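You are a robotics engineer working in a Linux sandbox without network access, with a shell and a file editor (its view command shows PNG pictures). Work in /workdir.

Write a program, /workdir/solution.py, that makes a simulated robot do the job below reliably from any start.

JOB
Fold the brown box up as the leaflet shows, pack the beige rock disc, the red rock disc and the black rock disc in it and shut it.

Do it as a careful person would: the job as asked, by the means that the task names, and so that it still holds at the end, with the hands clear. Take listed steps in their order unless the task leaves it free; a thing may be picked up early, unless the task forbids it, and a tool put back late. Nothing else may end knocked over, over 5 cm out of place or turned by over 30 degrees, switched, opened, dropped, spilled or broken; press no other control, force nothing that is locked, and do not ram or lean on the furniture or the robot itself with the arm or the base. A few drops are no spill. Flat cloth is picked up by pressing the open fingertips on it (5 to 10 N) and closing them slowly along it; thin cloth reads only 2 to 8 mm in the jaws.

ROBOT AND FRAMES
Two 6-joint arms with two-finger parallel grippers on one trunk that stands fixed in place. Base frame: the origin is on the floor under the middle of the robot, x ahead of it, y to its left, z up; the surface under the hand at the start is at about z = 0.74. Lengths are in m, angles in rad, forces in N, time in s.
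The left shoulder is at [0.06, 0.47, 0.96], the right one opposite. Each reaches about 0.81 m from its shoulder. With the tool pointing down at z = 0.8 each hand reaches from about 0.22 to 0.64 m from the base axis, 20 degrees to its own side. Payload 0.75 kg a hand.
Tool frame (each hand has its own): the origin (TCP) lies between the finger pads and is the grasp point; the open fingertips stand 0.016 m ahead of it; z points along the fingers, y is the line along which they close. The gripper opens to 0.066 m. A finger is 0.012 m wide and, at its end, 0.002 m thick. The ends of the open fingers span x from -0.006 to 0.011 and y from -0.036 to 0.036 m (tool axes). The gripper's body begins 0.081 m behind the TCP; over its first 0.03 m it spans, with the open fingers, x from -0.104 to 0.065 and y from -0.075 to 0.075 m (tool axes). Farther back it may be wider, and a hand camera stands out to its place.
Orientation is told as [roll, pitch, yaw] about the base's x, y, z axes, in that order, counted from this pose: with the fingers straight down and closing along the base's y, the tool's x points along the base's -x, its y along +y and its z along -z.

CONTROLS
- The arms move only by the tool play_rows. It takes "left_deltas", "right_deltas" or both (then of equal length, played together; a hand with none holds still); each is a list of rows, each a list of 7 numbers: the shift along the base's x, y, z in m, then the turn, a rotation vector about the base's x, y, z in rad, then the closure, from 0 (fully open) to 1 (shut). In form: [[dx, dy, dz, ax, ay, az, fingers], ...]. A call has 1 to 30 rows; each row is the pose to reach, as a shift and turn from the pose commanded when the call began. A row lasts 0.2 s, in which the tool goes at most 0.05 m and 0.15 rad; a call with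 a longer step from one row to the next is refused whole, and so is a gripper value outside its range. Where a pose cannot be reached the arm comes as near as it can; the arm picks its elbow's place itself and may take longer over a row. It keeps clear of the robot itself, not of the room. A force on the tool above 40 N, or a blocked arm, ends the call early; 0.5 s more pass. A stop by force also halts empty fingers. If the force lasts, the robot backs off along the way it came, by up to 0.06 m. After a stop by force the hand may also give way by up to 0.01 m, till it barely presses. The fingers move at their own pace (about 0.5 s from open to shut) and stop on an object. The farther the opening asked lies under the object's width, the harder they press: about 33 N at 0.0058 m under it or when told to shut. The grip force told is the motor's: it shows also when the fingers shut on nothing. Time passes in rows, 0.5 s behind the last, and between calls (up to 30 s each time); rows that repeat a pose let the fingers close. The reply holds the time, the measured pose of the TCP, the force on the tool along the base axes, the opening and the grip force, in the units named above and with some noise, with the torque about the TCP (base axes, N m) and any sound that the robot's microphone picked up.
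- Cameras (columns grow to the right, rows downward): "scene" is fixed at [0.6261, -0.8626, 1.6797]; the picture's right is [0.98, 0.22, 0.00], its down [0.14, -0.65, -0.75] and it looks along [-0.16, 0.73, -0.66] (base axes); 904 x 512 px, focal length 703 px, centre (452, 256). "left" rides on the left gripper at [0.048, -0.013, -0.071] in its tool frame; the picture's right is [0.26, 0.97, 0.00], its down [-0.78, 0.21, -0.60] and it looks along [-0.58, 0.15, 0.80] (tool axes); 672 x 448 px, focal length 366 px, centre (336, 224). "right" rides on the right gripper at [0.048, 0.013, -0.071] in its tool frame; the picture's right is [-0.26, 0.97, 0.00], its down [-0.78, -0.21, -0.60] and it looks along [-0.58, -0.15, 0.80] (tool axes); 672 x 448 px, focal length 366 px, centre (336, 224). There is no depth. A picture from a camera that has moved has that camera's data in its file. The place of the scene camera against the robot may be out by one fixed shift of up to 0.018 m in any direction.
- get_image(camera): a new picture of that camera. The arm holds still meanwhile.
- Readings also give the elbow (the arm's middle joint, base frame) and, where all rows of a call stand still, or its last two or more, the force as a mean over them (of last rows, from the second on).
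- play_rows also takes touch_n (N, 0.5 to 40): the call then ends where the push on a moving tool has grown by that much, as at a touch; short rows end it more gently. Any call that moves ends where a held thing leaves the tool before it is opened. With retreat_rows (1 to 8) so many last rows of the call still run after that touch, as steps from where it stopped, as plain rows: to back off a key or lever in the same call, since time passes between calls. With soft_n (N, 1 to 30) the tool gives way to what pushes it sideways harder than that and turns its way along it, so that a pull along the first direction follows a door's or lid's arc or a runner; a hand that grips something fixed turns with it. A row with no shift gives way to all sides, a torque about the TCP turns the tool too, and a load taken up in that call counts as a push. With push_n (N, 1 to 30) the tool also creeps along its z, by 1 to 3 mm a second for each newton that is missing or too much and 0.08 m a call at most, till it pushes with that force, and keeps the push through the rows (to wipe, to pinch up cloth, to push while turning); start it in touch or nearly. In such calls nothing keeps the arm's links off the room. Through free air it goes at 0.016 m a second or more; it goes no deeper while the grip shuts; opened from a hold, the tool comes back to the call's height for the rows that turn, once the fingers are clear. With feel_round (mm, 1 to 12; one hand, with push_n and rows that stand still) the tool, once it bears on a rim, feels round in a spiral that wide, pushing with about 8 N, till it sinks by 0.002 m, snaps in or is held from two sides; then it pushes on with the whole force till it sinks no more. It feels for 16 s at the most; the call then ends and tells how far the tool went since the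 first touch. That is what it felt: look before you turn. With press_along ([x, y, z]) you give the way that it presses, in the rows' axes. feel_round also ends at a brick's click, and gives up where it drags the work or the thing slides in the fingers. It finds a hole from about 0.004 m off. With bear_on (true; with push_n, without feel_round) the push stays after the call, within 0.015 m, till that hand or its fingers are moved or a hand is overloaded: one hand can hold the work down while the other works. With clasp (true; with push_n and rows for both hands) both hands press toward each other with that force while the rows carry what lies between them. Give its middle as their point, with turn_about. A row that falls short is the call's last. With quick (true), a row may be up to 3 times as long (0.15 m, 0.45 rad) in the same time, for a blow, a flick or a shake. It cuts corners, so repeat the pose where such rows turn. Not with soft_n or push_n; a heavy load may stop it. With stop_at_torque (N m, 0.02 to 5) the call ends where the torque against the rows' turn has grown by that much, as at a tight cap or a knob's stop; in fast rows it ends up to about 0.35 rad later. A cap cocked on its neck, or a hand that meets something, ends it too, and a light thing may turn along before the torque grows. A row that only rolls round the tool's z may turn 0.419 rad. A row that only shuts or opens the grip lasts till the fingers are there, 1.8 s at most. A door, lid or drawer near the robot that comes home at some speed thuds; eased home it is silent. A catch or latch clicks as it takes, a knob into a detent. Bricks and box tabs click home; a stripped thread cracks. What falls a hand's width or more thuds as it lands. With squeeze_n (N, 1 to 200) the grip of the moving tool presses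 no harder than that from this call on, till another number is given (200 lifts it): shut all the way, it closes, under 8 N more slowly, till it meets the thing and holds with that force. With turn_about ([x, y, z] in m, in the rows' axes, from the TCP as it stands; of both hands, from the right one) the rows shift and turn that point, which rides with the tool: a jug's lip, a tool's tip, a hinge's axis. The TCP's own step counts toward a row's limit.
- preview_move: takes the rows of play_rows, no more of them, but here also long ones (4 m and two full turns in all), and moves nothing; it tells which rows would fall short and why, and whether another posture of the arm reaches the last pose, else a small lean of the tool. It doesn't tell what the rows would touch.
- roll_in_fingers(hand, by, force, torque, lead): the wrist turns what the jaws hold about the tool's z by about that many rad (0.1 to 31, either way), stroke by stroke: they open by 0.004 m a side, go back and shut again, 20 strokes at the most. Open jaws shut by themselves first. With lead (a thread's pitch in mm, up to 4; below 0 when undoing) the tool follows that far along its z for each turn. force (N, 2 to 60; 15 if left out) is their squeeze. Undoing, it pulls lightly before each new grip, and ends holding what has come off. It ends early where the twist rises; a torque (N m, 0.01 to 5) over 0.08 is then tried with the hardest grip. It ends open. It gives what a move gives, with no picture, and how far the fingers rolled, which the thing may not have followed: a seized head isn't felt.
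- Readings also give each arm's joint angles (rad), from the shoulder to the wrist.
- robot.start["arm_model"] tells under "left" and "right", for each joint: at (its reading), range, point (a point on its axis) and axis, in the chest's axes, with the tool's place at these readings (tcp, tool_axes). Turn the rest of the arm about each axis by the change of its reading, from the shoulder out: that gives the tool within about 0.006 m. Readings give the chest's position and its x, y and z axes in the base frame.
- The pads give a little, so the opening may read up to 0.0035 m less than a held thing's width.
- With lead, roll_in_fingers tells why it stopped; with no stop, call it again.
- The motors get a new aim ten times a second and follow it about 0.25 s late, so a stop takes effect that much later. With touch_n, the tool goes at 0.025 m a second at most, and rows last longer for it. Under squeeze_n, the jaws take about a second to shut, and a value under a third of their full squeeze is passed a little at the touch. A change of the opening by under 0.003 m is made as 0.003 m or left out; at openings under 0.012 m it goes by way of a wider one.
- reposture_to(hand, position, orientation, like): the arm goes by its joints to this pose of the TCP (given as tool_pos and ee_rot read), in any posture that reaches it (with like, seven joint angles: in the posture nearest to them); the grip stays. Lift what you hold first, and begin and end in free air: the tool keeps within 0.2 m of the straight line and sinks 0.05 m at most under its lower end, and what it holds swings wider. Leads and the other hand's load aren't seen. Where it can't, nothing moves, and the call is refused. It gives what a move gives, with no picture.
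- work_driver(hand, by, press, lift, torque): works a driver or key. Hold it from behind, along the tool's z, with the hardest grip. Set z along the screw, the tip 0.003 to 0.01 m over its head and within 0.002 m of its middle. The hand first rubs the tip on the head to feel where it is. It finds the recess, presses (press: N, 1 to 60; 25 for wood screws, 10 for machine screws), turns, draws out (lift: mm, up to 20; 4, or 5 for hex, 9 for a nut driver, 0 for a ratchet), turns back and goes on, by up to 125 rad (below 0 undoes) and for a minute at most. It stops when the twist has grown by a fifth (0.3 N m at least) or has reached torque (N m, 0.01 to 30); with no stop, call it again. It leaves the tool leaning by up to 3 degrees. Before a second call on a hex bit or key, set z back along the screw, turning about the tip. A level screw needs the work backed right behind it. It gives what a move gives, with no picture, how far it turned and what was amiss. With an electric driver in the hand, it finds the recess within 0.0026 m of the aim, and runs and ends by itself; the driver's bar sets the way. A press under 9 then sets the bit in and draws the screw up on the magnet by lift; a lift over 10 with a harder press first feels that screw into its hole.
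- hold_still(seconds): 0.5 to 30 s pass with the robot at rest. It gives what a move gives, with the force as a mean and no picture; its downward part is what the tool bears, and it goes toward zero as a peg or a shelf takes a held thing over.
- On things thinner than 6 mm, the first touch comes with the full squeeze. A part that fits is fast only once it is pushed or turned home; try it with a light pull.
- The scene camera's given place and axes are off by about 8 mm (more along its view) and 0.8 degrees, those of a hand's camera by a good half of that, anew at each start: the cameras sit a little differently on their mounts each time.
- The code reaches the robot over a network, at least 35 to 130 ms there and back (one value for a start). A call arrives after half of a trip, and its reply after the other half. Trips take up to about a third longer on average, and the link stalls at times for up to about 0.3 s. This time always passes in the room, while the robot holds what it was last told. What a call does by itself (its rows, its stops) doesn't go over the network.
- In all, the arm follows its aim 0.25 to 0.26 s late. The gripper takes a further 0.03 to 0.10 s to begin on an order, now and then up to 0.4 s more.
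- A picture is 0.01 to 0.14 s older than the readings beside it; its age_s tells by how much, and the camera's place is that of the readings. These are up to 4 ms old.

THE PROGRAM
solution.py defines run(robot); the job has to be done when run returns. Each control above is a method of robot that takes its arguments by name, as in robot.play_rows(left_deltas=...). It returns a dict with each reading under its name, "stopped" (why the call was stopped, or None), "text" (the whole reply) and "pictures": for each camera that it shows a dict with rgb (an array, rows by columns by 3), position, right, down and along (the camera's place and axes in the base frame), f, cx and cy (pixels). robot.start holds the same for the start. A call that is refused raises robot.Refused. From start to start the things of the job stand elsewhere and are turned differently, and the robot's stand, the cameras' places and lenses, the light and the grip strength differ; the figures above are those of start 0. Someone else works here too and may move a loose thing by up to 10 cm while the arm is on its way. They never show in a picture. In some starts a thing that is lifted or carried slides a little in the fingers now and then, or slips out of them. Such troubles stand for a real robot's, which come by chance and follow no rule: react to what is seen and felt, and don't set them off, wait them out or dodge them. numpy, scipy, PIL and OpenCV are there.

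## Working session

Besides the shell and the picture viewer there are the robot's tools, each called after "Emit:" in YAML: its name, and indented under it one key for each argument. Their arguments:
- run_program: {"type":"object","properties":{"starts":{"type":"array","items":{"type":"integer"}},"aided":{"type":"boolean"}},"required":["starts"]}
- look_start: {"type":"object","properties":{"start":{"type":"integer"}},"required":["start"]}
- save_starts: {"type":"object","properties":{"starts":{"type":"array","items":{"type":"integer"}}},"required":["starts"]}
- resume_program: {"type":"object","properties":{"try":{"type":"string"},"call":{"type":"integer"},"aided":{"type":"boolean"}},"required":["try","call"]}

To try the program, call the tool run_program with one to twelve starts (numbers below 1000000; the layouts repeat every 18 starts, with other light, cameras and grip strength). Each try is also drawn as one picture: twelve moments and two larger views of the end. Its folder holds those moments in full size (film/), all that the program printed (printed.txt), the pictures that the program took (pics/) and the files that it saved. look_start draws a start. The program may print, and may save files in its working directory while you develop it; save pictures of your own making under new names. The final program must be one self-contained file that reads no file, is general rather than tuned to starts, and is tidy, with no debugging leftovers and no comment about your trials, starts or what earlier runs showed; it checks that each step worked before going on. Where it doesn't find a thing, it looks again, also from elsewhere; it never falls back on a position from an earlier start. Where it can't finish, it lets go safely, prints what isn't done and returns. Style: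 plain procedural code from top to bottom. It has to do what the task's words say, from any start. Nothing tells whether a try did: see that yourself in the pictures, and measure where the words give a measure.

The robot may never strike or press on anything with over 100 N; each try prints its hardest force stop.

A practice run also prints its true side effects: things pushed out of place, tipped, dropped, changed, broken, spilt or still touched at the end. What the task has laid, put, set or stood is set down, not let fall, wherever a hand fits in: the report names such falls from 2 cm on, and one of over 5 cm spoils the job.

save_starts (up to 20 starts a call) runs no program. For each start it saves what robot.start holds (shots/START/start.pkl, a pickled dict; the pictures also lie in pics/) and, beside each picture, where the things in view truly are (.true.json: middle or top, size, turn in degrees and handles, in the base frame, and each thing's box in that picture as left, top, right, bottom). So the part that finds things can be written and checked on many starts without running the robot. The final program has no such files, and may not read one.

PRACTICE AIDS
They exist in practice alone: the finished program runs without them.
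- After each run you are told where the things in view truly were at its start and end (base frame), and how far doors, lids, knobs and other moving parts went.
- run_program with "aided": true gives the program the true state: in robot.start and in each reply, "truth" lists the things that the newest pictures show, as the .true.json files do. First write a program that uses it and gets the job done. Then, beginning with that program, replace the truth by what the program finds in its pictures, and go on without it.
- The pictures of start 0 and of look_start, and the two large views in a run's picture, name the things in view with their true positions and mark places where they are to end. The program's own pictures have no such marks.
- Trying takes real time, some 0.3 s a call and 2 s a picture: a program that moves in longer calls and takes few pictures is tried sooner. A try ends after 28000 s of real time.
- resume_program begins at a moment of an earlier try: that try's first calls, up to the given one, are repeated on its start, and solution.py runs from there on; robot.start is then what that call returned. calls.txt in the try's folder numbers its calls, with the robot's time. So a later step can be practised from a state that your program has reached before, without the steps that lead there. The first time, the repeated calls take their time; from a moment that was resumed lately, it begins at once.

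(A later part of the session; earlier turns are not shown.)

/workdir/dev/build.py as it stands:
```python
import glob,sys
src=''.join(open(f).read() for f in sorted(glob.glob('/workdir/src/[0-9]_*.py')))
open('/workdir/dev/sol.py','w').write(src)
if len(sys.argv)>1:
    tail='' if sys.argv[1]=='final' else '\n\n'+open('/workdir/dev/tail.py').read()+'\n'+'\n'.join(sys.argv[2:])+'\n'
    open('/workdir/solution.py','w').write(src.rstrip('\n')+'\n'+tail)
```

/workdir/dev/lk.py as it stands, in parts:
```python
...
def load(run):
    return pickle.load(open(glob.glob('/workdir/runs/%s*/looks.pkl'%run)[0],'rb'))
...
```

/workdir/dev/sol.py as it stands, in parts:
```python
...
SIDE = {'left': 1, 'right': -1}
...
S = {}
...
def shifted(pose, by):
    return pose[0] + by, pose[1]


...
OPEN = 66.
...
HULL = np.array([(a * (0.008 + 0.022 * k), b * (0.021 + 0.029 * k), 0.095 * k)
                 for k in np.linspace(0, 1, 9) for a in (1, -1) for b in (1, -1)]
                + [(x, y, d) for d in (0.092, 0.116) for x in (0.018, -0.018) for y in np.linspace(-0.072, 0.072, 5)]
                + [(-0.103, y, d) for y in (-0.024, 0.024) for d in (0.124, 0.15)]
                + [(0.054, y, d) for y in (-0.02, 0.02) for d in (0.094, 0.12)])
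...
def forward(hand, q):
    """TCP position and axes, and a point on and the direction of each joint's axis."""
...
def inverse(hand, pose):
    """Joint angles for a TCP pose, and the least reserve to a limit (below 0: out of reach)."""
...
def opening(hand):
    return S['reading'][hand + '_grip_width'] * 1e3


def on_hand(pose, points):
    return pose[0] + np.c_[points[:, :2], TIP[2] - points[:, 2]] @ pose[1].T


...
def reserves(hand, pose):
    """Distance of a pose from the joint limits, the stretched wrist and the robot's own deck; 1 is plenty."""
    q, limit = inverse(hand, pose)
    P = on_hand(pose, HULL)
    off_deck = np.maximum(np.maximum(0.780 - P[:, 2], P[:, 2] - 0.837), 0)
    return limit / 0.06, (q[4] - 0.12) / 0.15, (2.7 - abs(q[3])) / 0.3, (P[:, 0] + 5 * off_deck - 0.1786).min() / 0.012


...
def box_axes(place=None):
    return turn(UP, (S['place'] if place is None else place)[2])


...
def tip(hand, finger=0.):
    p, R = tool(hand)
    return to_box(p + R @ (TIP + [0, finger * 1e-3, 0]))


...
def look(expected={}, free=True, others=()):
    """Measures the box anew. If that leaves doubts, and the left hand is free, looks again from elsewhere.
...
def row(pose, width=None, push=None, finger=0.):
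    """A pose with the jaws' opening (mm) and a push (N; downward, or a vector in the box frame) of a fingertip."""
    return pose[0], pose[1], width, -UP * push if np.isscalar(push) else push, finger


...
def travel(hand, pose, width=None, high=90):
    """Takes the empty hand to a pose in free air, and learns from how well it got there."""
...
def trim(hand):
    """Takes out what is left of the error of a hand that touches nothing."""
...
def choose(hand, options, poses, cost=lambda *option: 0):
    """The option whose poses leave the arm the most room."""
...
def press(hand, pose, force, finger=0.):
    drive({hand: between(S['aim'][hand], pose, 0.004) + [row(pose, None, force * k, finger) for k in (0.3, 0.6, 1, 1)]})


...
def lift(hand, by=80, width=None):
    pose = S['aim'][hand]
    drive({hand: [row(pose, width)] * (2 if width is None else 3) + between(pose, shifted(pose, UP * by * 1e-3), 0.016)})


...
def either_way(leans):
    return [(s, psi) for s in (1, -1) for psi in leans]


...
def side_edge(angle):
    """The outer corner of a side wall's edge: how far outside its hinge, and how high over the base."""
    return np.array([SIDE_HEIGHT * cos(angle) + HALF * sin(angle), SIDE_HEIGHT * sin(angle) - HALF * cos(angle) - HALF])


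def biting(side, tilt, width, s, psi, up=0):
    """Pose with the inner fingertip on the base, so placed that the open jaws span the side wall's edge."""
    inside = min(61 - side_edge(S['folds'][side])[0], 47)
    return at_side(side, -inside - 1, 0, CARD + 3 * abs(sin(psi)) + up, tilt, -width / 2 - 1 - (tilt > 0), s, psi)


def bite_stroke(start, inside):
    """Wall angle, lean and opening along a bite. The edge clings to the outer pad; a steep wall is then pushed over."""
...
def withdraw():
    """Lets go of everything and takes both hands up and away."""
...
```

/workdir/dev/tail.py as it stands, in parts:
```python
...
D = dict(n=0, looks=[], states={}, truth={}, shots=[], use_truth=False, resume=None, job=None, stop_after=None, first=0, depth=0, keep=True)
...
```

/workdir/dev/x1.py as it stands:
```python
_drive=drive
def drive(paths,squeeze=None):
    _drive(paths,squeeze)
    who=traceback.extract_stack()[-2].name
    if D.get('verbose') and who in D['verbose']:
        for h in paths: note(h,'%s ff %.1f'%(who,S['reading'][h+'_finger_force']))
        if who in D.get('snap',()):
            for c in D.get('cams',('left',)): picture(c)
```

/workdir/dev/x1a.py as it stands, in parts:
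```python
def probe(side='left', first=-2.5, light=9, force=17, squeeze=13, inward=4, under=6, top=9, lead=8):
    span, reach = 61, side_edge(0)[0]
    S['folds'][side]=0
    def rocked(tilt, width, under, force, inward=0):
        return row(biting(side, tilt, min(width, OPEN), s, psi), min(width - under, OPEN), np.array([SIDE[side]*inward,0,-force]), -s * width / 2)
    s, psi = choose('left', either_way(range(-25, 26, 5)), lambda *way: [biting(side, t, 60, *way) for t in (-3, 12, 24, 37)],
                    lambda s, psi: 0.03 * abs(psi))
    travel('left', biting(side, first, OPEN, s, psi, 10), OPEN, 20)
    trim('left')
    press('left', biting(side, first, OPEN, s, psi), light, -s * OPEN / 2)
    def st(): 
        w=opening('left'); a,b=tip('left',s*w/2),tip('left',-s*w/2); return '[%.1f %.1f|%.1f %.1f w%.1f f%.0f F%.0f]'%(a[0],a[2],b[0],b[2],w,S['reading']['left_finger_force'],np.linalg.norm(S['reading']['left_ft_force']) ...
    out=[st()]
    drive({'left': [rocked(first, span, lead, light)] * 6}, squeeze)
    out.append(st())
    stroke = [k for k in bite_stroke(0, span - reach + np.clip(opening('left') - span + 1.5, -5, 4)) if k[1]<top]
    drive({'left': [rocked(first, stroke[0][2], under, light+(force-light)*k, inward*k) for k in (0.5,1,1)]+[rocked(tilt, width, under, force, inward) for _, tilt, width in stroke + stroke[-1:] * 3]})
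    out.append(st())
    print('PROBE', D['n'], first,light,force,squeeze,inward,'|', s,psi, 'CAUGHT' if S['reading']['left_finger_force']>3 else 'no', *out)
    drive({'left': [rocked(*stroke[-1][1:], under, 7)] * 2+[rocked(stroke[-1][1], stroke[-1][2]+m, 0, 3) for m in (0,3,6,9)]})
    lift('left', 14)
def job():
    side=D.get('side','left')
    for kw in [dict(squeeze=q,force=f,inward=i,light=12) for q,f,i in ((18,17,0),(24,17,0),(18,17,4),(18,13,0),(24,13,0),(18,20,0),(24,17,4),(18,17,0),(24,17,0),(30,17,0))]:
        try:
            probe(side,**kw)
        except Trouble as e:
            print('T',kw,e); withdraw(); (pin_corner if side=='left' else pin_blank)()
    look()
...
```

Emit:
resume_program:
  try: "090_start22"
  call: 55
  aided: true

```text
start 22: the program ran to its end; ended at 225 s after 73 calls; force stops 0; side effects: disc box front is still touched; disc box right front ear is still touched; picture: runs/094_start22/film.png
truly, at the start (base frame, m): brown box middle [0.318, 0.087, 0.741], turned -33.0 degrees; rock disc middle [0.495, -0.156, 0.753], turned -60.0 degrees; brown box inside top [0.319, 0.089, 0.743], turned -33.0 degrees; rock disc middle [0.552, -0.099, 0.753], turned -45.0 degrees; rock disc middle [0.608, -0.042, 0.753], turned -30.0 degrees; brown box right front ear middle [0.369, -0.049, 0.741], turned to -0.0 degrees (shut 90.0, open 0.0); brown box inner wall middle [0.245, -0.023, 0.741], turned to 0.0 degrees (shut 90.0, open 0.0); brown box wall top middle [0.258, -0.003, 0.741], turned to -0.0 degrees (shut 90.0, open 0.0); brown box back wall middle [0.364, 0.157, 0.741], turned to -0.0 degrees (shut 90.0, open 0.0); brown box front wall middle [0.272, 0.018, 0.741], turned to -0.0 degrees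 (shut 90.0, open 0.0); brown box left side middle [0.219, 0.153, 0.741], turned to 0.0 degrees (shut 90.0, open 0.0); brown box left back ear middle [0.265, 0.221, 0.741], turned to 0.0 degrees (shut 90.0, open 0.0); brown box right side middle [0.417, 0.022, 0.741], turned to 0.0 degrees (shut 90.0, open 0.0); brown box lid middle [0.407, 0.222, 0.741], turned to -0.0 degrees (shut 90.0, open 0.0); brown box right back ear middle [0.462, 0.091, 0.741], turned to 0.0 degrees (shut 90.0, open 0.0); brown box left front ear middle [0.172, 0.081, 0.741], turned to -0.0 degrees (shut 90.0, open 0.0)
truly, at the end (base frame, m): brown box middle [0.351, 0.085, 0.742], turned -34.0 degrees; rock disc middle [0.495, -0.156, 0.753], turned -60.0 degrees; brown box inside top [0.352, 0.086, 0.743], turned -34.0 degrees; rock disc middle [0.552, -0.099, 0.753], turned -45.0 degrees; rock disc middle [0.608, -0.042, 0.753], turned -30.0 degrees; brown box right front ear middle [0.401, -0.052, 0.742], turned to 0.0 degrees (shut 90.0, open 0.0); brown box left side middle [0.253, 0.151, 0.742], turned to -0.0 degrees (shut 90.0, open 0.0); brown box right side middle [0.449, 0.019, 0.741], turned to -0.0 degrees (shut 90.0, open 0.0); brown box left back ear middle [0.299, 0.219, 0.742], turned to 0.1 degrees (shut 90.0, open 0.0); brown box left front ear middle [0.205, 0.08, 0.742], turned to 0.0 degrees (shut 90.0, open 0.0); brown box front wall middle [0.304, 0.016, 0.741], turned to -0.0 degrees (shut 90.0, open 0.0); brown box wall top middle [0.29, -0.005, 0.741], turned to 0.2 degrees (shut 90.0, open 0.0); brown box inner wall middle [0.277, -0.025, 0.742], turned to -0.0 degrees (shut 90.0, open 0.0); brown box back wall middle [0.397, 0.154, 0.742], turned to -0.0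 degrees (shut 90.0, open 0.0); brown box right back ear middle [0.495, 0.088, 0.742], turned to 0.0 degrees (shut 90.0, open 0.0); brown box left lid wing middle [0.353, 0.281, 0.742], turned to 0.0 degrees (shut 90.0, open 0.0)
truly, parts that move: brown box right front ear turns from 90 (shut) to 0 (open) degrees: -0 at the start, -0 to -0 on the way, 0 at the end; brown box inner wall turns from 90 (shut) to 0 (open) degrees: 0 at the start, 0 to 0 on the way, -0 at the end; brown box wall top turns from 90 (shut) to 0 (open) degrees: -0 at the start, -0 to 0.2 on the way, 0.2 at the end; brown box back wall turns from 90 (shut) to 0 (open) degrees: -0 at the start, -0 to -0 on the way, -0 at the end; brown box front wall turns from 90 (shut) to 0 (open) degrees: -0 at the start, -0 to -0 on the way, -0 at the end; brown box left side turns from 90 (shut) to 0 (open) degrees: 0 at the start, 0 to 14.3 on the way, -0 at the end; brown box left back ear turns from 90 (shut) to 0 (open) degrees: 0 at the start, 0 to 0.1 on the way, 0.1 at the end; brown box right side turns from 90 (shut) to 0 (open) degrees: 0 at the start, 0 to 0 on the way, -0 at the end
PROBE 59 -2.5 9 17 13 4 | 1 5 no [-145.1 0.4|-79.3 3.0 w65.9 f0 F19] [-138.7 1.5|-80.6 3.7 w58.1 f11 F20] [-132.8 10.7|-80.8 3.6 w52.5 f0 F26]
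PROBE 65 -2.5 9 17 13 0 | 1 5 CAUGHT [-146.1 0.8|-81.1 3.6 w65.1 f0 F19] [-139.0 1.1|-83.5 3.1 w55.5 f9 F20] [-137.7 11.5|-83.5 3.5 w54.8 f10 F25]
PROBE 71 -2.5 9 17 13 8 | 1 5 CAUGHT [-145.0 1.0|-80.3 3.8 w64.8 f0 F14] [-139.0 1.1|-82.9 3.2 w56.2 f9 F19] [-136.7 11.0|-81.7 3.6 w55.5 f10 F35]
PROBE 77 -2.5 9 12 13 4 | 1 5 no [-145.8 0.6|-80.4 3.5 w65.5 f0 F18] [-138.5 0.7|-83.5 2.8 w55.1 f9 F19] [-131.5 10.5|-82.4 3.8 w49.6 f0 F22]
PROBE 86 -2.5 9 12 13 8 | 1 5 no [-143.9 0.5|-79.5 3.1 w64.4 f0 F18] [-138.3 1.2|-81.3 3.4 w57.0 f12 F16] [-130.9 10.2|-80.3 3.7 w51.1 f0 F23]
PROBE 95 -2.5 9 17 9 4 | 1 5 no [-144.2 0.5|-80.6 3.1 w63.6 f0 F14] [-137.7 1.0|-81.5 3.5 w56.2 f8 F16] [-133.1 10.6|-81.4 3.4 w52.2 f0 F25]
PROBE 104 -1.5 9 17 13 4 | 1 5 no [-145.5 1.7|-79.6 3.2 w65.9 f0 F20] [-137.9 2.0|-80.6 3.1 w57.3 f13 F19] [-131.6 10.6|-79.9 3.3 w52.2 f0 F22]
PROBE 110 -4 9 17 13 4 | 1 5 no [-144.6 0.8|-80.8 5.0 w64.0 f0 F24] [-144.7 0.7|-89.2 3.2 w55.5 f9 F30] [-136.3 11.3|-88.4 3.9 w48.5 f0 F31]
PROBE 118 -2.5 5 17 13 4 | 1 5 no [-144.1 1.0|-79.1 3.7 w65.1 f0 F13] [-137.7 1.2|-81.9 3.3 w55.9 f8 F18] [-131.0 10.5|-81.2 3.8 w50.3 f0 F25]
PROBE 124 -2.5 9 17 13 4 | 1 5 no [-144.8 0.6|-79.4 3.4 w65.5 f0 F17] [-137.9 1.2|-82.0 3.4 w55.9 f9 F13] [-131.4 10.6|-81.6 3.7 w50.3 f0 F24]
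    128 look moved [ 1.1 -0.9 -0.3] err [2.3 0.3 0.2]  cpu 0.4
END calls 128 t 224.4
```

```bash
cd /workdir; python3 - <<'EOF'
s=open('dev/x1a.py').read()
a=s.index("    for kw in ("); b=s.index("        try:")
s=s[:a]+"    for kw in [dict(squeeze=q,force=f,inward=i,light=12) for q,f,i in ((18,17,0),(24,17,0),(18,17,4),(18,13,0),(24,13,0),(18,20,0),(24,17,4),(18,17,0),(24,17,0),(30,17,0))]:\n"+s[b:]
open('dev/x1a.py','w').write(s)
EOF
python3 dev/build.py dev "$(cat dev/x1.py dev/x1a.py)"
```

```text
(no output)
```

Emit:
resume_program:
  try: "090_start22"
  call: 55
  aided: true

```text
start 22: the program ran to its end; ended at 225 s after 74 calls; force stops 0; side effects: disc box front is still touched; disc box right front ear is still touched; picture: runs/095_start22/film.png
truly, at the start (base frame, m): brown box middle [0.318, 0.087, 0.741], turned -33.0 degrees; rock disc middle [0.495, -0.156, 0.753], turned -60.0 degrees; brown box inside top [0.319, 0.089, 0.743], turned -33.0 degrees; rock disc middle [0.552, -0.099, 0.753], turned -45.0 degrees; rock disc middle [0.608, -0.042, 0.753], turned -30.0 degrees; brown box right front ear middle [0.369, -0.049, 0.741], turned to -0.0 degrees (shut 90.0, open 0.0); brown box inner wall middle [0.245, -0.023, 0.741], turned to 0.0 degrees (shut 90.0, open 0.0); brown box wall top middle [0.258, -0.003, 0.741], turned to -0.0 degrees (shut 90.0, open 0.0); brown box back wall middle [0.364, 0.157, 0.741], turned to -0.0 degrees (shut 90.0, open 0.0); brown box front wall middle [0.272, 0.018, 0.741], turned to -0.0 degrees (shut 90.0, open 0.0); brown box left side middle [0.219, 0.153, 0.741], turned to 0.0 degrees (shut 90.0, open 0.0); brown box left back ear middle [0.265, 0.221, 0.741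], turned to 0.0 degrees (shut 90.0, open 0.0); brown box right side middle [0.417, 0.022, 0.741], turned to 0.0 degrees (shut 90.0, open 0.0); brown box lid middle [0.407, 0.222, 0.741], turned to -0.0 degrees (shut 90.0, open 0.0); brown box right back ear middle [0.462, 0.091, 0.741], turned to 0.0 degrees (shut 90.0, open 0.0); brown box left front ear middle [0.172, 0.081, 0.741], turned to -0.0 degrees (shut 90.0, open 0.0)
truly, at the end (base frame, m): brown box middle [0.35, 0.086, 0.742], turned -34.0 degrees; rock disc middle [0.495, -0.156, 0.753], turned -60.0 degrees; brown box inside top [0.351, 0.087, 0.743], turned -34.0 degrees; rock disc middle [0.552, -0.099, 0.753], turned -45.0 degrees; rock disc middle [0.608, -0.042, 0.753], turned -30.0 degrees; brown box right front ear middle [0.4, -0.051, 0.742], turned to 0.0 degrees (shut 90.0, open 0.0); brown box left side middle [0.251, 0.152, 0.742], turned to 0.9 degrees (shut 90.0, open 0.0); brown box right side middle [0.448, 0.02, 0.741], turned to -0.0 degrees (shut 90.0, open 0.0); brown box left back ear middle [0.298, 0.22, 0.742], turned to 0.1 degrees (shut 90.0, open 0.0); brown box left front ear middle [0.204, 0.081, 0.742], turned to 0.0 degrees (shut 90.0, open 0.0); brown box front wall middle [0.303, 0.017, 0.741], turned to -0.0 degrees (shut 90.0, open 0.0); brown box wall top middle [0.29, -0.004, 0.741], turned to 0.2 degrees (shut 90.0, open 0.0); brown box inner wall middle [0.276, -0.024, 0.742], turned to -0.0 degrees (shut 90.0, open 0.0); brown box back wall middle [0.396, 0.155, 0.742], turned to 0.0 degrees (shut 90.0, open 0.0); brown box right back ear middle [0.494, 0.089, 0.742], turned to 0.1 degrees (shut 90.0, open 0.0); brown box left lid wing middle [0.351, 0.282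, 0.742], turned to 0.0 degrees (shut 90.0, open 0.0)
truly, parts that move: brown box right front ear turns from 90 (shut) to 0 (open) degrees: -0 at the start, -0 to -0 on the way, 0 at the end; brown box inner wall turns from 90 (shut) to 0 (open) degrees: 0 at the start, 0 to 0 on the way, -0 at the end; brown box wall top turns from 90 (shut) to 0 (open) degrees: -0 at the start, -0 to 0.2 on the way, 0.2 at the end; brown box back wall turns from 90 (shut) to 0 (open) degrees: -0 at the start, -0 to -0 on the way, 0 at the end; brown box front wall turns from 90 (shut) to 0 (open) degrees: -0 at the start, -0 to -0 on the way, -0 at the end; brown box left side turns from 90 (shut) to 0 (open) degrees: 0 at the start, 0 to 16.2 on the way, 0.9 at the end; brown box left back ear turns from 90 (shut) to 0 (open) degrees: 0 at the start, 0 to 0.1 on the way, 0.1 at the end; brown box right side turns from 90 (shut) to 0 (open) degrees: 0 at the start, 0 to 0 on the way, -0 at the end
PROBE 59 -2.5 12 17 18 0 | 1 5 no [-145.6 0.6|-80.5 3.2 w65.1 f0 F22] [-138.7 1.2|-81.7 3.2 w57.0 f12 F22] [-133.4 11.0|-81.8 3.4 w52.2 f0 F24]
PROBE 65 -2.5 12 17 24 0 | 1 5 CAUGHT [-146.7 0.9|-82.3 3.5 w64.4 f0 F19] [-138.9 1.4|-84.5 3.7 w54.4 f5 F23] [-137.1 12.1|-84.1 3.8 w53.6 f10 F28]
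PROBE 72 -2.5 12 17 18 4 | 1 5 no [-145.4 0.5|-80.6 3.4 w64.8 f0 F21] [-138.3 1.0|-83.5 3.5 w54.8 f9 F26] [-132.2 10.3|-83.9 3.7 w48.8 f0 F26]
PROBE 80 -2.5 12 13 18 0 | 1 5 no [-144.3 0.4|-79.9 3.1 w64.4 f0 F21] [-138.7 1.0|-82.8 3.2 w55.9 f7 F22] [-133.3 11.0|-83.1 3.5 w50.7 f0 F20]
PROBE 89 -2.5 12 13 24 0 | 1 5 no [-144.5 0.6|-79.0 3.4 w65.5 f0 F21] [-139.4 1.3|-83.5 3.1 w55.9 f9 F20] [-132.6 11.0|-83.1 3.6 w50.0 f0 F20]
PROBE 95 -2.5 12 20 18 0 | 1 5 no [-145.8 0.7|-80.3 3.4 w65.5 f0 F21] [-138.2 1.7|-83.4 3.8 w54.8 f8 F21] [-133.4 10.5|-83.9 3.4 w50.0 f0 F27]
PROBE 104 -2.5 12 17 24 4 | 1 5 no [-143.6 1.0|-79.2 3.8 w64.4 f0 F17] [-138.6 1.2|-81.0 3.5 w57.7 f15 F19] [-132.1 10.2|-81.2 3.1 w51.4 f0 F24]
PROBE 110 -2.5 12 17 18 0 | 1 5 CAUGHT [-145.8 0.7|-81.0 3.3 w64.8 f0 F20] [-138.8 1.2|-82.9 3.2 w55.9 f8 F20] [-137.6 11.5|-83.4 3.4 w54.8 f11 F21]
PROBE 116 -2.5 12 17 24 0 | 1 5 no [-146.1 0.7|-80.7 3.4 w65.5 f0 F21] [-139.3 0.7|-84.5 2.8 w54.8 f6 F21] [-133.7 10.7|-84.6 3.3 w49.6 f0 F23]
PROBE 125 -2.5 12 17 30 0 | 1 5 CAUGHT [-143.5 0.4|-78.7 3.0 w64.8 f0 F16] [-138.7 1.5|-83.6 3.4 w55.1 f8 F17] [-137.2 12.1|-83.8 3.7 w54.0 f9 F23]
    129 look moved [ 0.  -0.  -0.1] err [2.4 0.2 0.2]  cpu 0.4
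END calls 129 t 225.1
```

```bash
cd /workdir; ls runs/092_start22/pics | head -30; cat dev/sheet.py
```

```text
075_left.json
075_left.png
077_left.json
077_left.png
080_left.json
080_left.png
082_left.json
082_left.png
084_left.json
084_left.png
086_left.json
086_left.png
import sys,glob,cv2,numpy as np
run=glob.glob('/workdir/runs/%s*'%sys.argv[1])[0]; cam=sys.argv[2]; cols=int(sys.argv[3]); box=eval(sys.argv[4]); k=float(sys.argv[5]); sel=eval(sys.argv[6]) if len(sys.argv)>6 else slice(None)
T=[]
for f in sorted(glob.glob(run+'/pics/*_%s.png'%cam))[sel]:
    im=cv2.imread(f)[box[1]:box[3],box[0]:box[2]]; im=cv2.resize(im,None,fx=k,fy=k,interpolation=cv2.INTER_CUBIC); cv2.putText(im,f.split('/')[-1][:3],(3,15),0,0.5,(0,255,255)); T.append(im)
T+=[T[0]*0]*(-len(T)%cols)
cv2.imwrite('/workdir/v.png',np.vstack([np.hstack(T[i:i+cols]) for i in range(0,len(T),cols)]))
```

```bash
cd /workdir; python3 dev/sheet.py 092 left 3 "(100,130,420,350)" 1.6
```

```text
(no output)
```

View /workdir/v.png

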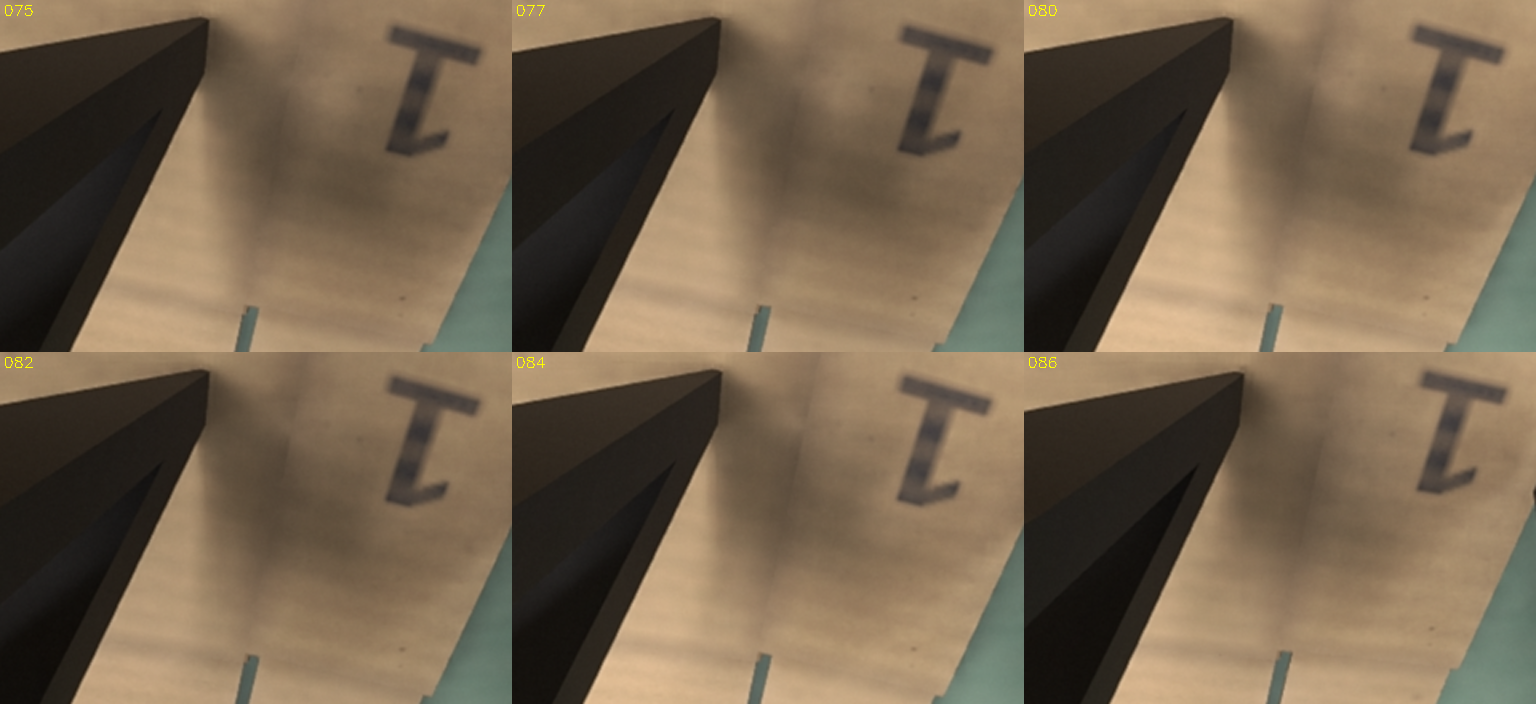

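```bash
cd /workdir; python3 dev/sheet.py 092 left 3 "(400,170,540,270)" 3.6
```

```text
(no output)
```

View /workdir/v.png

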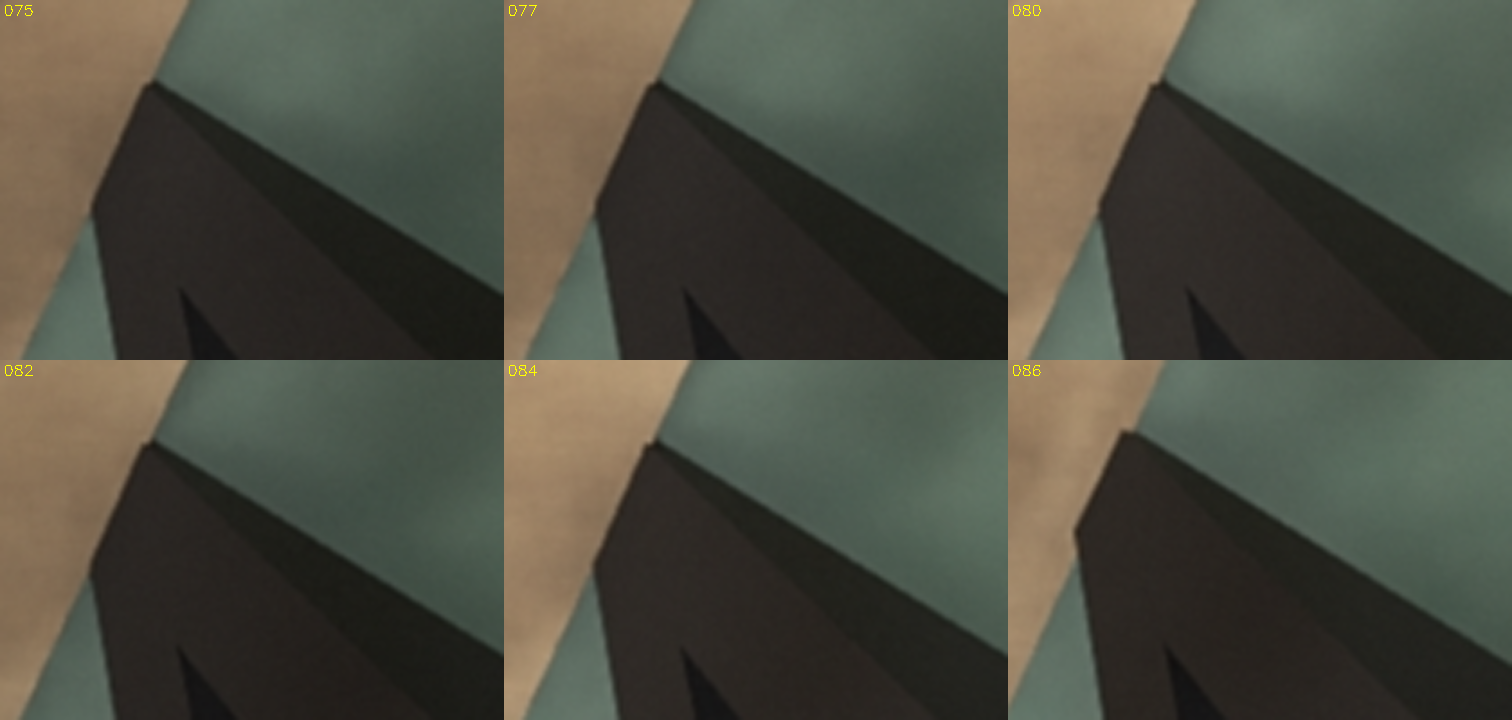

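```bash
cd /workdir; python3 - <<'EOF'
s=open('dev/x1a.py').read()
a=s.index("    for kw in ["); b=s.index("        try:")
s=s[:a]+"    for kw in [dict(squeeze=q,force=f,inward=i,light=l,under=u,first=t,lead=u) for q,f,l,i,u,t in ((22,18,18,0,11,-3),(22,18,18,0,11,-3),(22,18,18,0,11,-3),(16,18,18,0,11,-3),(16,18,18,0,11,-3),(16,18,18,0,11,-3),(30,18,18,0,14,-3),(30,18,18,0,14,-3),(22,14,14,0,11,-3),(22,14,14,0,11,-3))]:\n"+s[b:]
s=s.replace("first,light,force,squeeze,inward,'|'","first,light,force,squeeze,inward,under,'|'")
open('dev/x1a.py','w').write(s)
EOF
python3 dev/build.py dev "$(cat dev/x1.py dev/x1a.py)"
```

```text
(no output)
```

Emit:
resume_program:
  try: "090_start22"
  call: 55
  aided: true

```text
start 22: the program ran to its end; ended at 227 s after 74 calls; force stops 0; side effects: disc box front is still touched; disc box right front ear is still touched; picture: runs/096_start22/film.png
truly, at the start (base frame, m): brown box middle [0.318, 0.087, 0.741], turned -33.0 degrees; rock disc middle [0.495, -0.156, 0.753], turned -60.0 degrees; brown box inside top [0.319, 0.089, 0.743], turned -33.0 degrees; rock disc middle [0.552, -0.099, 0.753], turned -45.0 degrees; rock disc middle [0.608, -0.042, 0.753], turned -30.0 degrees; brown box right front ear middle [0.369, -0.049, 0.741], turned to -0.0 degrees (shut 90.0, open 0.0); brown box inner wall middle [0.245, -0.023, 0.741], turned to 0.0 degrees (shut 90.0, open 0.0); brown box wall top middle [0.258, -0.003, 0.741], turned to -0.0 degrees (shut 90.0, open 0.0); brown box back wall middle [0.364, 0.157, 0.741], turned to -0.0 degrees (shut 90.0, open 0.0); brown box front wall middle [0.272, 0.018, 0.741], turned to -0.0 degrees (shut 90.0, open 0.0); brown box left side middle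 [0.219, 0.153, 0.741], turned to 0.0 degrees (shut 90.0, open 0.0); brown box left back ear middle [0.265, 0.221, 0.741], turned to 0.0 degrees (shut 90.0, open 0.0); brown box right side middle [0.417, 0.022, 0.741], turned to 0.0 degrees (shut 90.0, open 0.0); brown box lid middle [0.407, 0.222, 0.741], turned to -0.0 degrees (shut 90.0, open 0.0); brown box right back ear middle [0.462, 0.091, 0.741], turned to 0.0 degrees (shut 90.0, open 0.0); brown box left front ear middle [0.172, 0.081, 0.741], turned to -0.0 degrees (shut 90.0, open 0.0)
truly, at the end (base frame, m): brown box middle [0.351, 0.085, 0.742], turned -34.0 degrees; rock disc middle [0.495, -0.156, 0.753], turned -60.0 degrees; brown box inside top [0.352, 0.086, 0.743], turned -34.0 degrees; rock disc middle [0.552, -0.099, 0.753], turned -45.0 degrees; rock disc middle [0.608, -0.042, 0.753], turned -30.0 degrees; brown box right front ear middle [0.401, -0.052, 0.742], turned to 0.0 degrees (shut 90.0, open 0.0); brown box left side middle [0.253, 0.151, 0.744], turned to 5.3 degrees (shut 90.0, open 0.0); brown box right side middle [0.449, 0.019, 0.741], turned to -0.0 degrees (shut 90.0, open 0.0); brown box left back ear middle [0.299, 0.219, 0.744], turned to 0.0 degrees (shut 90.0, open 0.0); brown box left front ear middle [0.205, 0.08, 0.744], turned to 0.0 degrees (shut 90.0, open 0.0); brown box front wall middle [0.304, 0.016, 0.741], turned to -0.0 degrees (shut 90.0, open 0.0); brown box wall top middle [0.291, -0.005, 0.741], turned to 0.2 degrees (shut 90.0, open 0.0); brown box inner wall middle [0.277, -0.025, 0.742], turned to -0.0 degrees (shut 90.0, open 0.0); brown box back wall middle [0.397, 0.154, 0.742], turned to -0.0 degrees (shut 90.0, open 0.0); brown box left lid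 wing middle [0.352, 0.281, 0.742], turned to 0.0 degrees (shut 90.0, open 0.0); brown box right back ear middle [0.495, 0.088, 0.742], turned to 0.2 degrees (shut 90.0, open 0.0)
truly, parts that move: brown box right front ear turns from 90 (shut) to 0 (open) degrees: -0 at the start, -0 to -0 on the way, 0 at the end; brown box inner wall turns from 90 (shut) to 0 (open) degrees: 0 at the start, 0 to 0 on the way, -0 at the end; brown box wall top turns from 90 (shut) to 0 (open) degrees: -0 at the start, -0 to 0.2 on the way, 0.2 at the end; brown box back wall turns from 90 (shut) to 0 (open) degrees: -0 at the start, -0 to -0 on the way, -0 at the end; brown box front wall turns from 90 (shut) to 0 (open) degrees: -0 at the start, -0 to -0 on the way, -0 at the end; brown box left side turns from 90 (shut) to 0 (open) degrees: 0 at the start, 0 to 19.2 on the way, 5.3 at the end; brown box left back ear turns from 90 (shut) to 0 (open) degrees: 0 at the start, 0 to 0.1 on the way, 0 at the end; brown box right side turns from 90 (shut) to 0 (open) degrees: 0 at the start, 0 to 0 on the way, -0 at the end
PROBE 59 -3 18 18 22 0 11 | 1 5 no [-145.2 0.6|-80.1 3.5 w65.1 f0 F28] [-139.2 1.1|-84.5 3.2 w54.8 f15 F29] [-128.7 10.4|-84.8 3.6 w44.4 f0 F24]
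PROBE 65 -3 18 18 22 0 11 | 1 5 CAUGHT [-146.9 0.1|-82.6 2.8 w64.4 f0 F30] [-139.5 0.7|-85.2 2.7 w54.4 f12 F30] [-137.5 11.8|-84.6 3.4 w53.6 f18 F30]
PROBE 74 -3 18 18 22 0 11 | 1 5 CAUGHT [-146.1 0.9|-80.7 3.7 w65.5 f0 F27] [-138.8 0.9|-84.9 3.2 w54.0 f12 F22] [-136.7 12.3|-84.1 3.9 w53.3 f18 F24]
PROBE 82 -3 18 18 16 0 11 | 1 5 CAUGHT [-146.4 0.9|-82.5 3.6 w64.0 f0 F28] [-137.3 1.0|-84.0 3.3 w53.3 f9 F26] [-135.8 11.8|-84.2 3.6 w52.2 f15 F29]
PROBE 88 -3 18 18 16 0 11 | 1 5 CAUGHT [-145.7 0.5|-81.7 3.3 w64.0 f0 F31] [-137.1 1.0|-83.9 3.3 w53.3 f9 F30] [-135.3 11.9|-83.4 3.8 w52.5 f16 F25]
PROBE 96 -3 18 18 16 0 11 | 1 5 CAUGHT [-145.3 0.8|-81.0 3.8 w64.4 f0 F27] [-137.0 0.6|-83.8 3.0 w53.3 f8 F29] [-134.8 11.4|-83.2 3.4 w52.2 f15 F28]
PROBE 105 -3 18 18 30 0 14 | 1 5 CAUGHT [-145.3 0.2|-81.8 3.0 w63.6 f0 F25] [-136.6 1.3|-86.7 3.4 w50.0 f8 F30] [-134.7 11.3|-88.7 3.9 w46.6 f15 F29]
PROBE 111 -3 18 18 30 0 14 | 1 5 CAUGHT [-145.4 0.8|-81.5 3.9 w64.0 f0 F30] [-137.7 1.5|-87.7 3.4 w50.0 f9 F31] [-136.0 11.1|-90.0 3.6 w46.6 f14 F30]
PROBE 117 -3 14 14 22 0 11 | 1 5 CAUGHT [-147.7 0.8|-83.8 3.5 w64.0 f0 F23] [-137.7 0.9|-86.7 3.3 w51.1 f0 F27] [-135.9 11.6|-86.5 3.8 w50.0 f14 F22]
PROBE 125 -3 14 14 22 0 11 | 1 5 CAUGHT [-142.2 0.8|-77.2 4.4 w65.1 f0 F24] [-137.1 0.7|-84.7 3.1 w52.5 f8 F28] [-135.6 11.4|-87.0 3.5 w49.2 f15 F24]
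    129 look moved [ 0.9 -0.8 -0.2] err [1.9 0.4 0.1] left 5 cpu 0.5
END calls 129 t 226.8
```

```bash
cd /workdir; cat > dev/x1a.py <<'EOF'
def probe(side='left', first=-3, force=18, squeeze=10, inward=0, under=6, top=6, lead=8, const=None, out=0, deep=0, psi0=None, tag=''):
    span, reach = 61, side_edge(0)[0]
    S['folds'][side]=0
    sh=box_axes()[:,0]*-SIDE[side]*out*1e-3
    def B(*a): return shifted(biting(side,*a),sh)
    def rocked(tilt, width, under, force, inward=0, finger=-1):
        return row(B(tilt, min(width, OPEN), s, psi), min(width - under, OPEN), np.array([SIDE[side]*inward,0,-force]), finger*s * width / 2)
    s, psi = choose('left', either_way(range(-25, 26, 5) if psi0 is None else [psi0]), lambda *way: [biting(side, t, 60, *way) for t in (-3, 12, 24, 37)][:4 if psi0 is None else 2],
                    lambda s, psi: 0.03 * abs(psi))
    travel('left', B(first, OPEN, s, psi, 10), OPEN, 20)
    trim('left')
    press('left', B(first, OPEN, s, psi), force, -s * OPEN / 2)
    def st(): 
        w=opening('left'); a,b=tip('left',s*w/2),tip('left',-s*w/2); return '[%.1f %.1f|%.1f %.1f w%.1f f%.0f F%.0f]'%(a[0],a[2],b[0],b[2],w,S['reading']['left_finger_force'],np.linalg.norm(S['reading']['left_ft_force']))
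    o=[st()]
    drive({'left': [rocked(first, span, lead if const is None else span-const, force)] * 6}, squeeze)
    if deep:
        drive({'left': [rocked(first-deep, span-2, lead-2, force,0,1)] * 3})
    o.append(st())
    stroke = [k for k in bite_stroke(0, span - reach + np.clip(opening('left') - span + 1.5, -5, 4)) if k[1]<top]
    drive({'left': [rocked(tilt, width, under if const is None else width-const, force, inward) for _, tilt, width in stroke + stroke[-1:] * 2]})
    o.append(st())
    w=opening('left'); a=tip('left',s*w/2)
    ok=S['reading']['left_finger_force']>3 and abs(a[0])>135.5
    D.setdefault('tally',{}).setdefault(tag,[]).append(int(ok))
    print('P',tag,'OK' if ok else 'no', *o)
    drive({'left': [rocked(stroke[-1][1], w, 0, 7)] * 2+[rocked(stroke[-1][1], w+m, 0, 3) for m in (3,6,9)]})
    lift('left', 14)
def job():
    side=D.get('side','left')
    for k in range(D['rounds']):
        for tag,kw in D['variants'].items():
            try:
                probe(side,tag=tag,**kw)
            except Trouble as e:
                print('T',tag,e); withdraw(); (pin_corner if side=='left' else pin_blank)()
        if k%2: look()
    print(D['tally'])
D['job']=job
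D['resume']=('090_start22',55); D['rounds']=5
D['variants']=dict(const=dict(const=48),out=dict(out=2.5),deep=dict(deep=1.5),psi=dict(psi0=20),inw=dict(inward=6))
EOF
python3 dev/build.py dev "$(cat dev/x1.py dev/x1a.py)"
```

```text
(no output)
```

Emit:
resume_program:
  try: "090_start22"
  call: 55
  aided: false

```text
start 22: the program ran to its end; ended at 111 s after 10 calls; force stops 0; side effects: disc box is still touched; disc box front is still touched; disc box right front ear is still touched; picture: runs/097_start22/film.png
truly, at the start (base frame, m): brown box middle [0.318, 0.087, 0.741], turned -33.0 degrees; rock disc middle [0.495, -0.156, 0.753], turned -60.0 degrees; brown box inside top [0.319, 0.089, 0.743], turned -33.0 degrees; rock disc middle [0.552, -0.099, 0.753], turned -45.0 degrees; rock disc middle [0.608, -0.042, 0.753], turned -30.0 degrees; brown box right front ear middle [0.369, -0.049, 0.741], turned to -0.0 degrees (shut 90.0, open 0.0); brown box inner wall middle [0.245, -0.023, 0.741], turned to 0.0 degrees (shut 90.0, open 0.0); brown box wall top middle [0.258, -0.003, 0.741], turned to -0.0 degrees (shut 90.0, open 0.0); brown box back wall middle [0.364, 0.157, 0.741], turned to -0.0 degrees (shut 90.0, open 0.0); brown box front wall middle [0.272, 0.018, 0.741], turned to -0.0 degrees (shut 90.0, open 0.0); brown box left side middle [0.219, 0.153, 0.741], turned to 0.0 degrees (shut 90.0, open 0.0); brown box left back ear middle [0.265, 0.221, 0.741], turned to 0.0 degrees (shut 90.0, open 0.0); brown box right side middle [0.417, 0.022, 0.741], turned to 0.0 degrees (shut 90.0, open 0.0); brown box lid middle [0.407, 0.222, 0.741], turned to -0.0 degrees (shut 90.0, open 0.0); brown box right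 back ear middle [0.462, 0.091, 0.741], turned to 0.0 degrees (shut 90.0, open 0.0); brown box left front ear middle [0.172, 0.081, 0.741], turned to -0.0 degrees (shut 90.0, open 0.0)
truly, at the end (base frame, m): brown box middle [0.35, 0.086, 0.742], turned -34.0 degrees; rock disc middle [0.495, -0.156, 0.753], turned -60.0 degrees; brown box inside top [0.351, 0.088, 0.743], turned -34.0 degrees; rock disc middle [0.552, -0.099, 0.753], turned -45.0 degrees; rock disc middle [0.608, -0.042, 0.753], turned -30.0 degrees; brown box left side middle [0.251, 0.152, 0.742], turned to -0.0 degrees (shut 90.0, open 0.0); brown box right front ear middle [0.401, -0.05, 0.742], turned to 0.0 degrees (shut 90.0, open 0.0); brown box left back ear middle [0.297, 0.22, 0.742], turned to 0.1 degrees (shut 90.0, open 0.0); brown box right side middle [0.448, 0.021, 0.741], turned to -0.0 degrees (shut 90.0, open 0.0); brown box left front ear middle [0.204, 0.081, 0.742], turned to 0.0 degrees (shut 90.0, open 0.0); brown box front wall middle [0.304, 0.017, 0.741], turned to -0.0 degrees (shut 90.0, open 0.0); brown box wall top middle [0.29, -0.004, 0.741], turned to 0.2 degrees (shut 90.0, open 0.0); brown box inner wall middle [0.276, -0.024, 0.742], turned to 0.0 degrees (shut 90.0, open 0.0); brown box back wall middle [0.396, 0.156, 0.742], turned to -0.0 degrees (shut 90.0, open 0.0); brown box left lid wing middle [0.351, 0.283, 0.742], turned to 0.0 degrees (shut 90.0, open 0.0); brown box right back ear middle [0.494, 0.09, 0.742], turned to 0.0 degrees (shut 90.0, open 0.0)
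truly, parts that move: brown box right front ear turns from 90 (shut) to 0 (open) degrees: -0 at the start, -0 to -0 on the way, 0 at the end; brown box inner wall turns from 90 (shut) to 0 (open) degrees: 0 at the start, 0 to 0 on the way, 0 at the end; brown box wall top turns from 90 (shut) to 0 (open) degrees: -0 at the start, -0 to 0.2 on the way, 0.2 at the end; brown box back wall turns from 90 (shut) to 0 (open) degrees: -0 at the start, -0 to -0 on the way, -0 at the end; brown box front wall turns from 90 (shut) to 0 (open) degrees: -0 at the start, -0 to -0 on the way, -0 at the end; brown box left side turns from 90 (shut) to 0 (open) degrees: 0 at the start, 0 to 0.1 on the way, -0 at the end; brown box left back ear turns from 90 (shut) to 0 (open) degrees: 0 at the start, 0 to 0.1 on the way, 0.1 at the end; brown box right side turns from 90 (shut) to 0 (open) degrees: 0 at the start, 0 to 0 on the way, -0 at the end
P const no [-145.6 0.5|-80.6 3.3 w65.1 f0 F29] [-138.9 1.0|-81.6 3.3 w57.3 f8 F29] [-130.0 8.2|-81.7 3.7 w48.5 f1 F20]
      >> 63 play_rows None ["left hand out of reach, approached as far as the arm can: row 6 (row 6: the arm would meet the robot's body; short by 0.003 m and 0.017 rad)"]
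T out an arm fell short
63 t=109 withdraw()
      >> 65 play_rows None ["left hand out of reach, approached as far as the arm can: row 1 (row 1: the arm would meet the robot's body; short by 0.011 m and 0.017 rad)"]
TROUBLE an arm fell short
END calls 65 t 111.0
```

```bash
cd /workdir; python3 dev/build.py >/dev/null; cat > /tmp/a.py <<'EOF'
import sys,pickle; sys.path.insert(0,'/workdir/dev')
from sol import *
np.set_printoptions(precision=3,suppress=True,linewidth=200)
S.update(pickle.load(open('/workdir/runs/090_start22/states.pkl','rb'))[55])
print(S['place'], np.degrees(S['calibration']['left'][:6]))
for s in (1,-1):
  for psi in (-20,-10,0,5,10,20):
    pose=biting('left',-3,66,s,psi)
    q=inverse('left',pose)[0]
    read=forward('left',q-S['calibration']['left'][:6])[:2]
    P=on_hand(read,HULL); off=np.maximum(np.maximum(0.780 - P[:, 2], P[:, 2] - 0.837), 0); k=np.argmin(P[:,0]+5*off)
    print(s,psi,np.array(reserves('left',pose)),'read',reserves('left',read)[3].round(2),P[k],HULL[k], read[0]-pose[0])
EOF
python3 /tmp/a.py; grep -n "robot's body" runs/09*/printed.txt | cut -c1-220 | head; ls dev | head -100
```

```text
[ 0.352  0.086 -0.586] [-0.373  0.322 -0.336  0.502  0.002 -1.055]
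1 -20 [ 9.568  5.127  7.633 -0.694] read -0.85 [0.168 0.152 0.82 ] [0.018 0.072 0.092] [-0.001  0.     0.002]
1 -10 [11.715  4.011  8.101 -0.036] read -0.21 [0.176 0.165 0.826] [0.018 0.072 0.092] [-0.002  0.     0.001]
1 0 [12.403  3.071  8.865  0.676] read 0.48 [0.184 0.178 0.83 ] [0.018 0.072 0.092] [-0.002  0.     0.001]
1 5 [12.612  2.74   8.598  1.044] read 0.84 [0.189 0.185 0.831] [0.018 0.072 0.092] [-0.002  0.     0.001]
1 10 [12.706  2.54   7.967  1.418] read 1.2 [0.193 0.191 0.832] [0.018 0.072 0.092] [-0.002  0.001  0.001]
1 20 [12.536  2.62   6.628  2.169] read 1.93 [0.202 0.205 0.831] [0.018 0.072 0.092] [-0.003  0.001  0.001]
-1 -20 [10.453  5.164  7.647 -1.809] read -1.94 [0.155 0.045 0.822] [-0.103 -0.024  0.124] [-0.001  0.     0.002]
-1 -10 [11.565  4.052  8.11  -0.304] read -0.48 [0.173 0.16  0.825] [-0.018 -0.072  0.092] [-0.002  0.     0.001]
-1 0 [12.317  3.111  8.862  0.399] read 0.2 [0.181 0.173 0.83 ] [-0.018 -0.072  0.092] [-0.002  0.     0.001]
-1 5 [12.561  2.775  8.61   0.767] read 0.56 [0.185 0.18  0.832] [-0.018 -0.072  0.092] [-0.002  0.     0.001]
-1 10 [12.693  2.568  7.987  1.142] read 0.92 [0.19  0.187 0.833] [-0.018 -0.072  0.092] [-0.002  0.001  0.001]
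-1 20 [12.599  2.628  6.653  1.902] read 1.66 [0.199 0.2   0.833] [-0.018 -0.072  0.092] [-0.003  0.001  0.001]
runs/090_start22/printed.txt:39:      >> 183 play_rows None ["left hand out of reach, approached as far as the arm can: row 5 (row 5: the arm would meet the robot's body; short by 0.007 m and 0.017 rad)"]
runs/090_start22/printed.txt:42:      >> 185 play_rows None ["left hand out of reach, approached as far as the arm can: row 1 (row 1: the arm would meet the robot's body; short by 0.009 m and 0.017 rad)"]
runs/097_start22/printed.txt:2:      >> 63 play_rows None ["left hand out of reach, approached as far as the arm can: row 6 (row 6: the arm would meet the robot's body; short by 0.003 m and 0.017 rad)"]
runs/097_start22/printed.txt:5:      >> 65 play_rows None ["left hand out of reach, approached as far as the arm can: row 1 (row 1: the arm would meet the robot's body; short by 0.011 m and 0.017 rad)"]
__pycache__
a.log
b.log
boxm.py
build.py
dry.py
dry2.py
dry3.py
fields.pkl
kin.py
lay.pkl
lib.py
lk.py
maps.pkl
ops.py
planes.pkl
pnp.pkl
rect.py
regions.pkl
regions2.pkl
sheet.py
sol.py
sol_frozen.py
st.py
t1.py
t2.py
t20.py
t21.py
t3.py
t30.py
t31.py
t32.py
t4.py
t40.py
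t41.py
t5.py
t50.py
t51.py
t52.py
t53.py
t6.py
t60.py
t61.py
t7.py
t70.py
t71.py
t72.py
t73.py
t74.py
t75.log
t75.py
t76.py
t77.py
t78.py
t79.py
t8.py
t80.py
t81.py
t82.py
t83.py
t84.py
t85.py
t86.py
t87.py
t9.py
tail.py
x1.py
x1a.py
x2.py
x2a.py
x3.py
x3a.py
```

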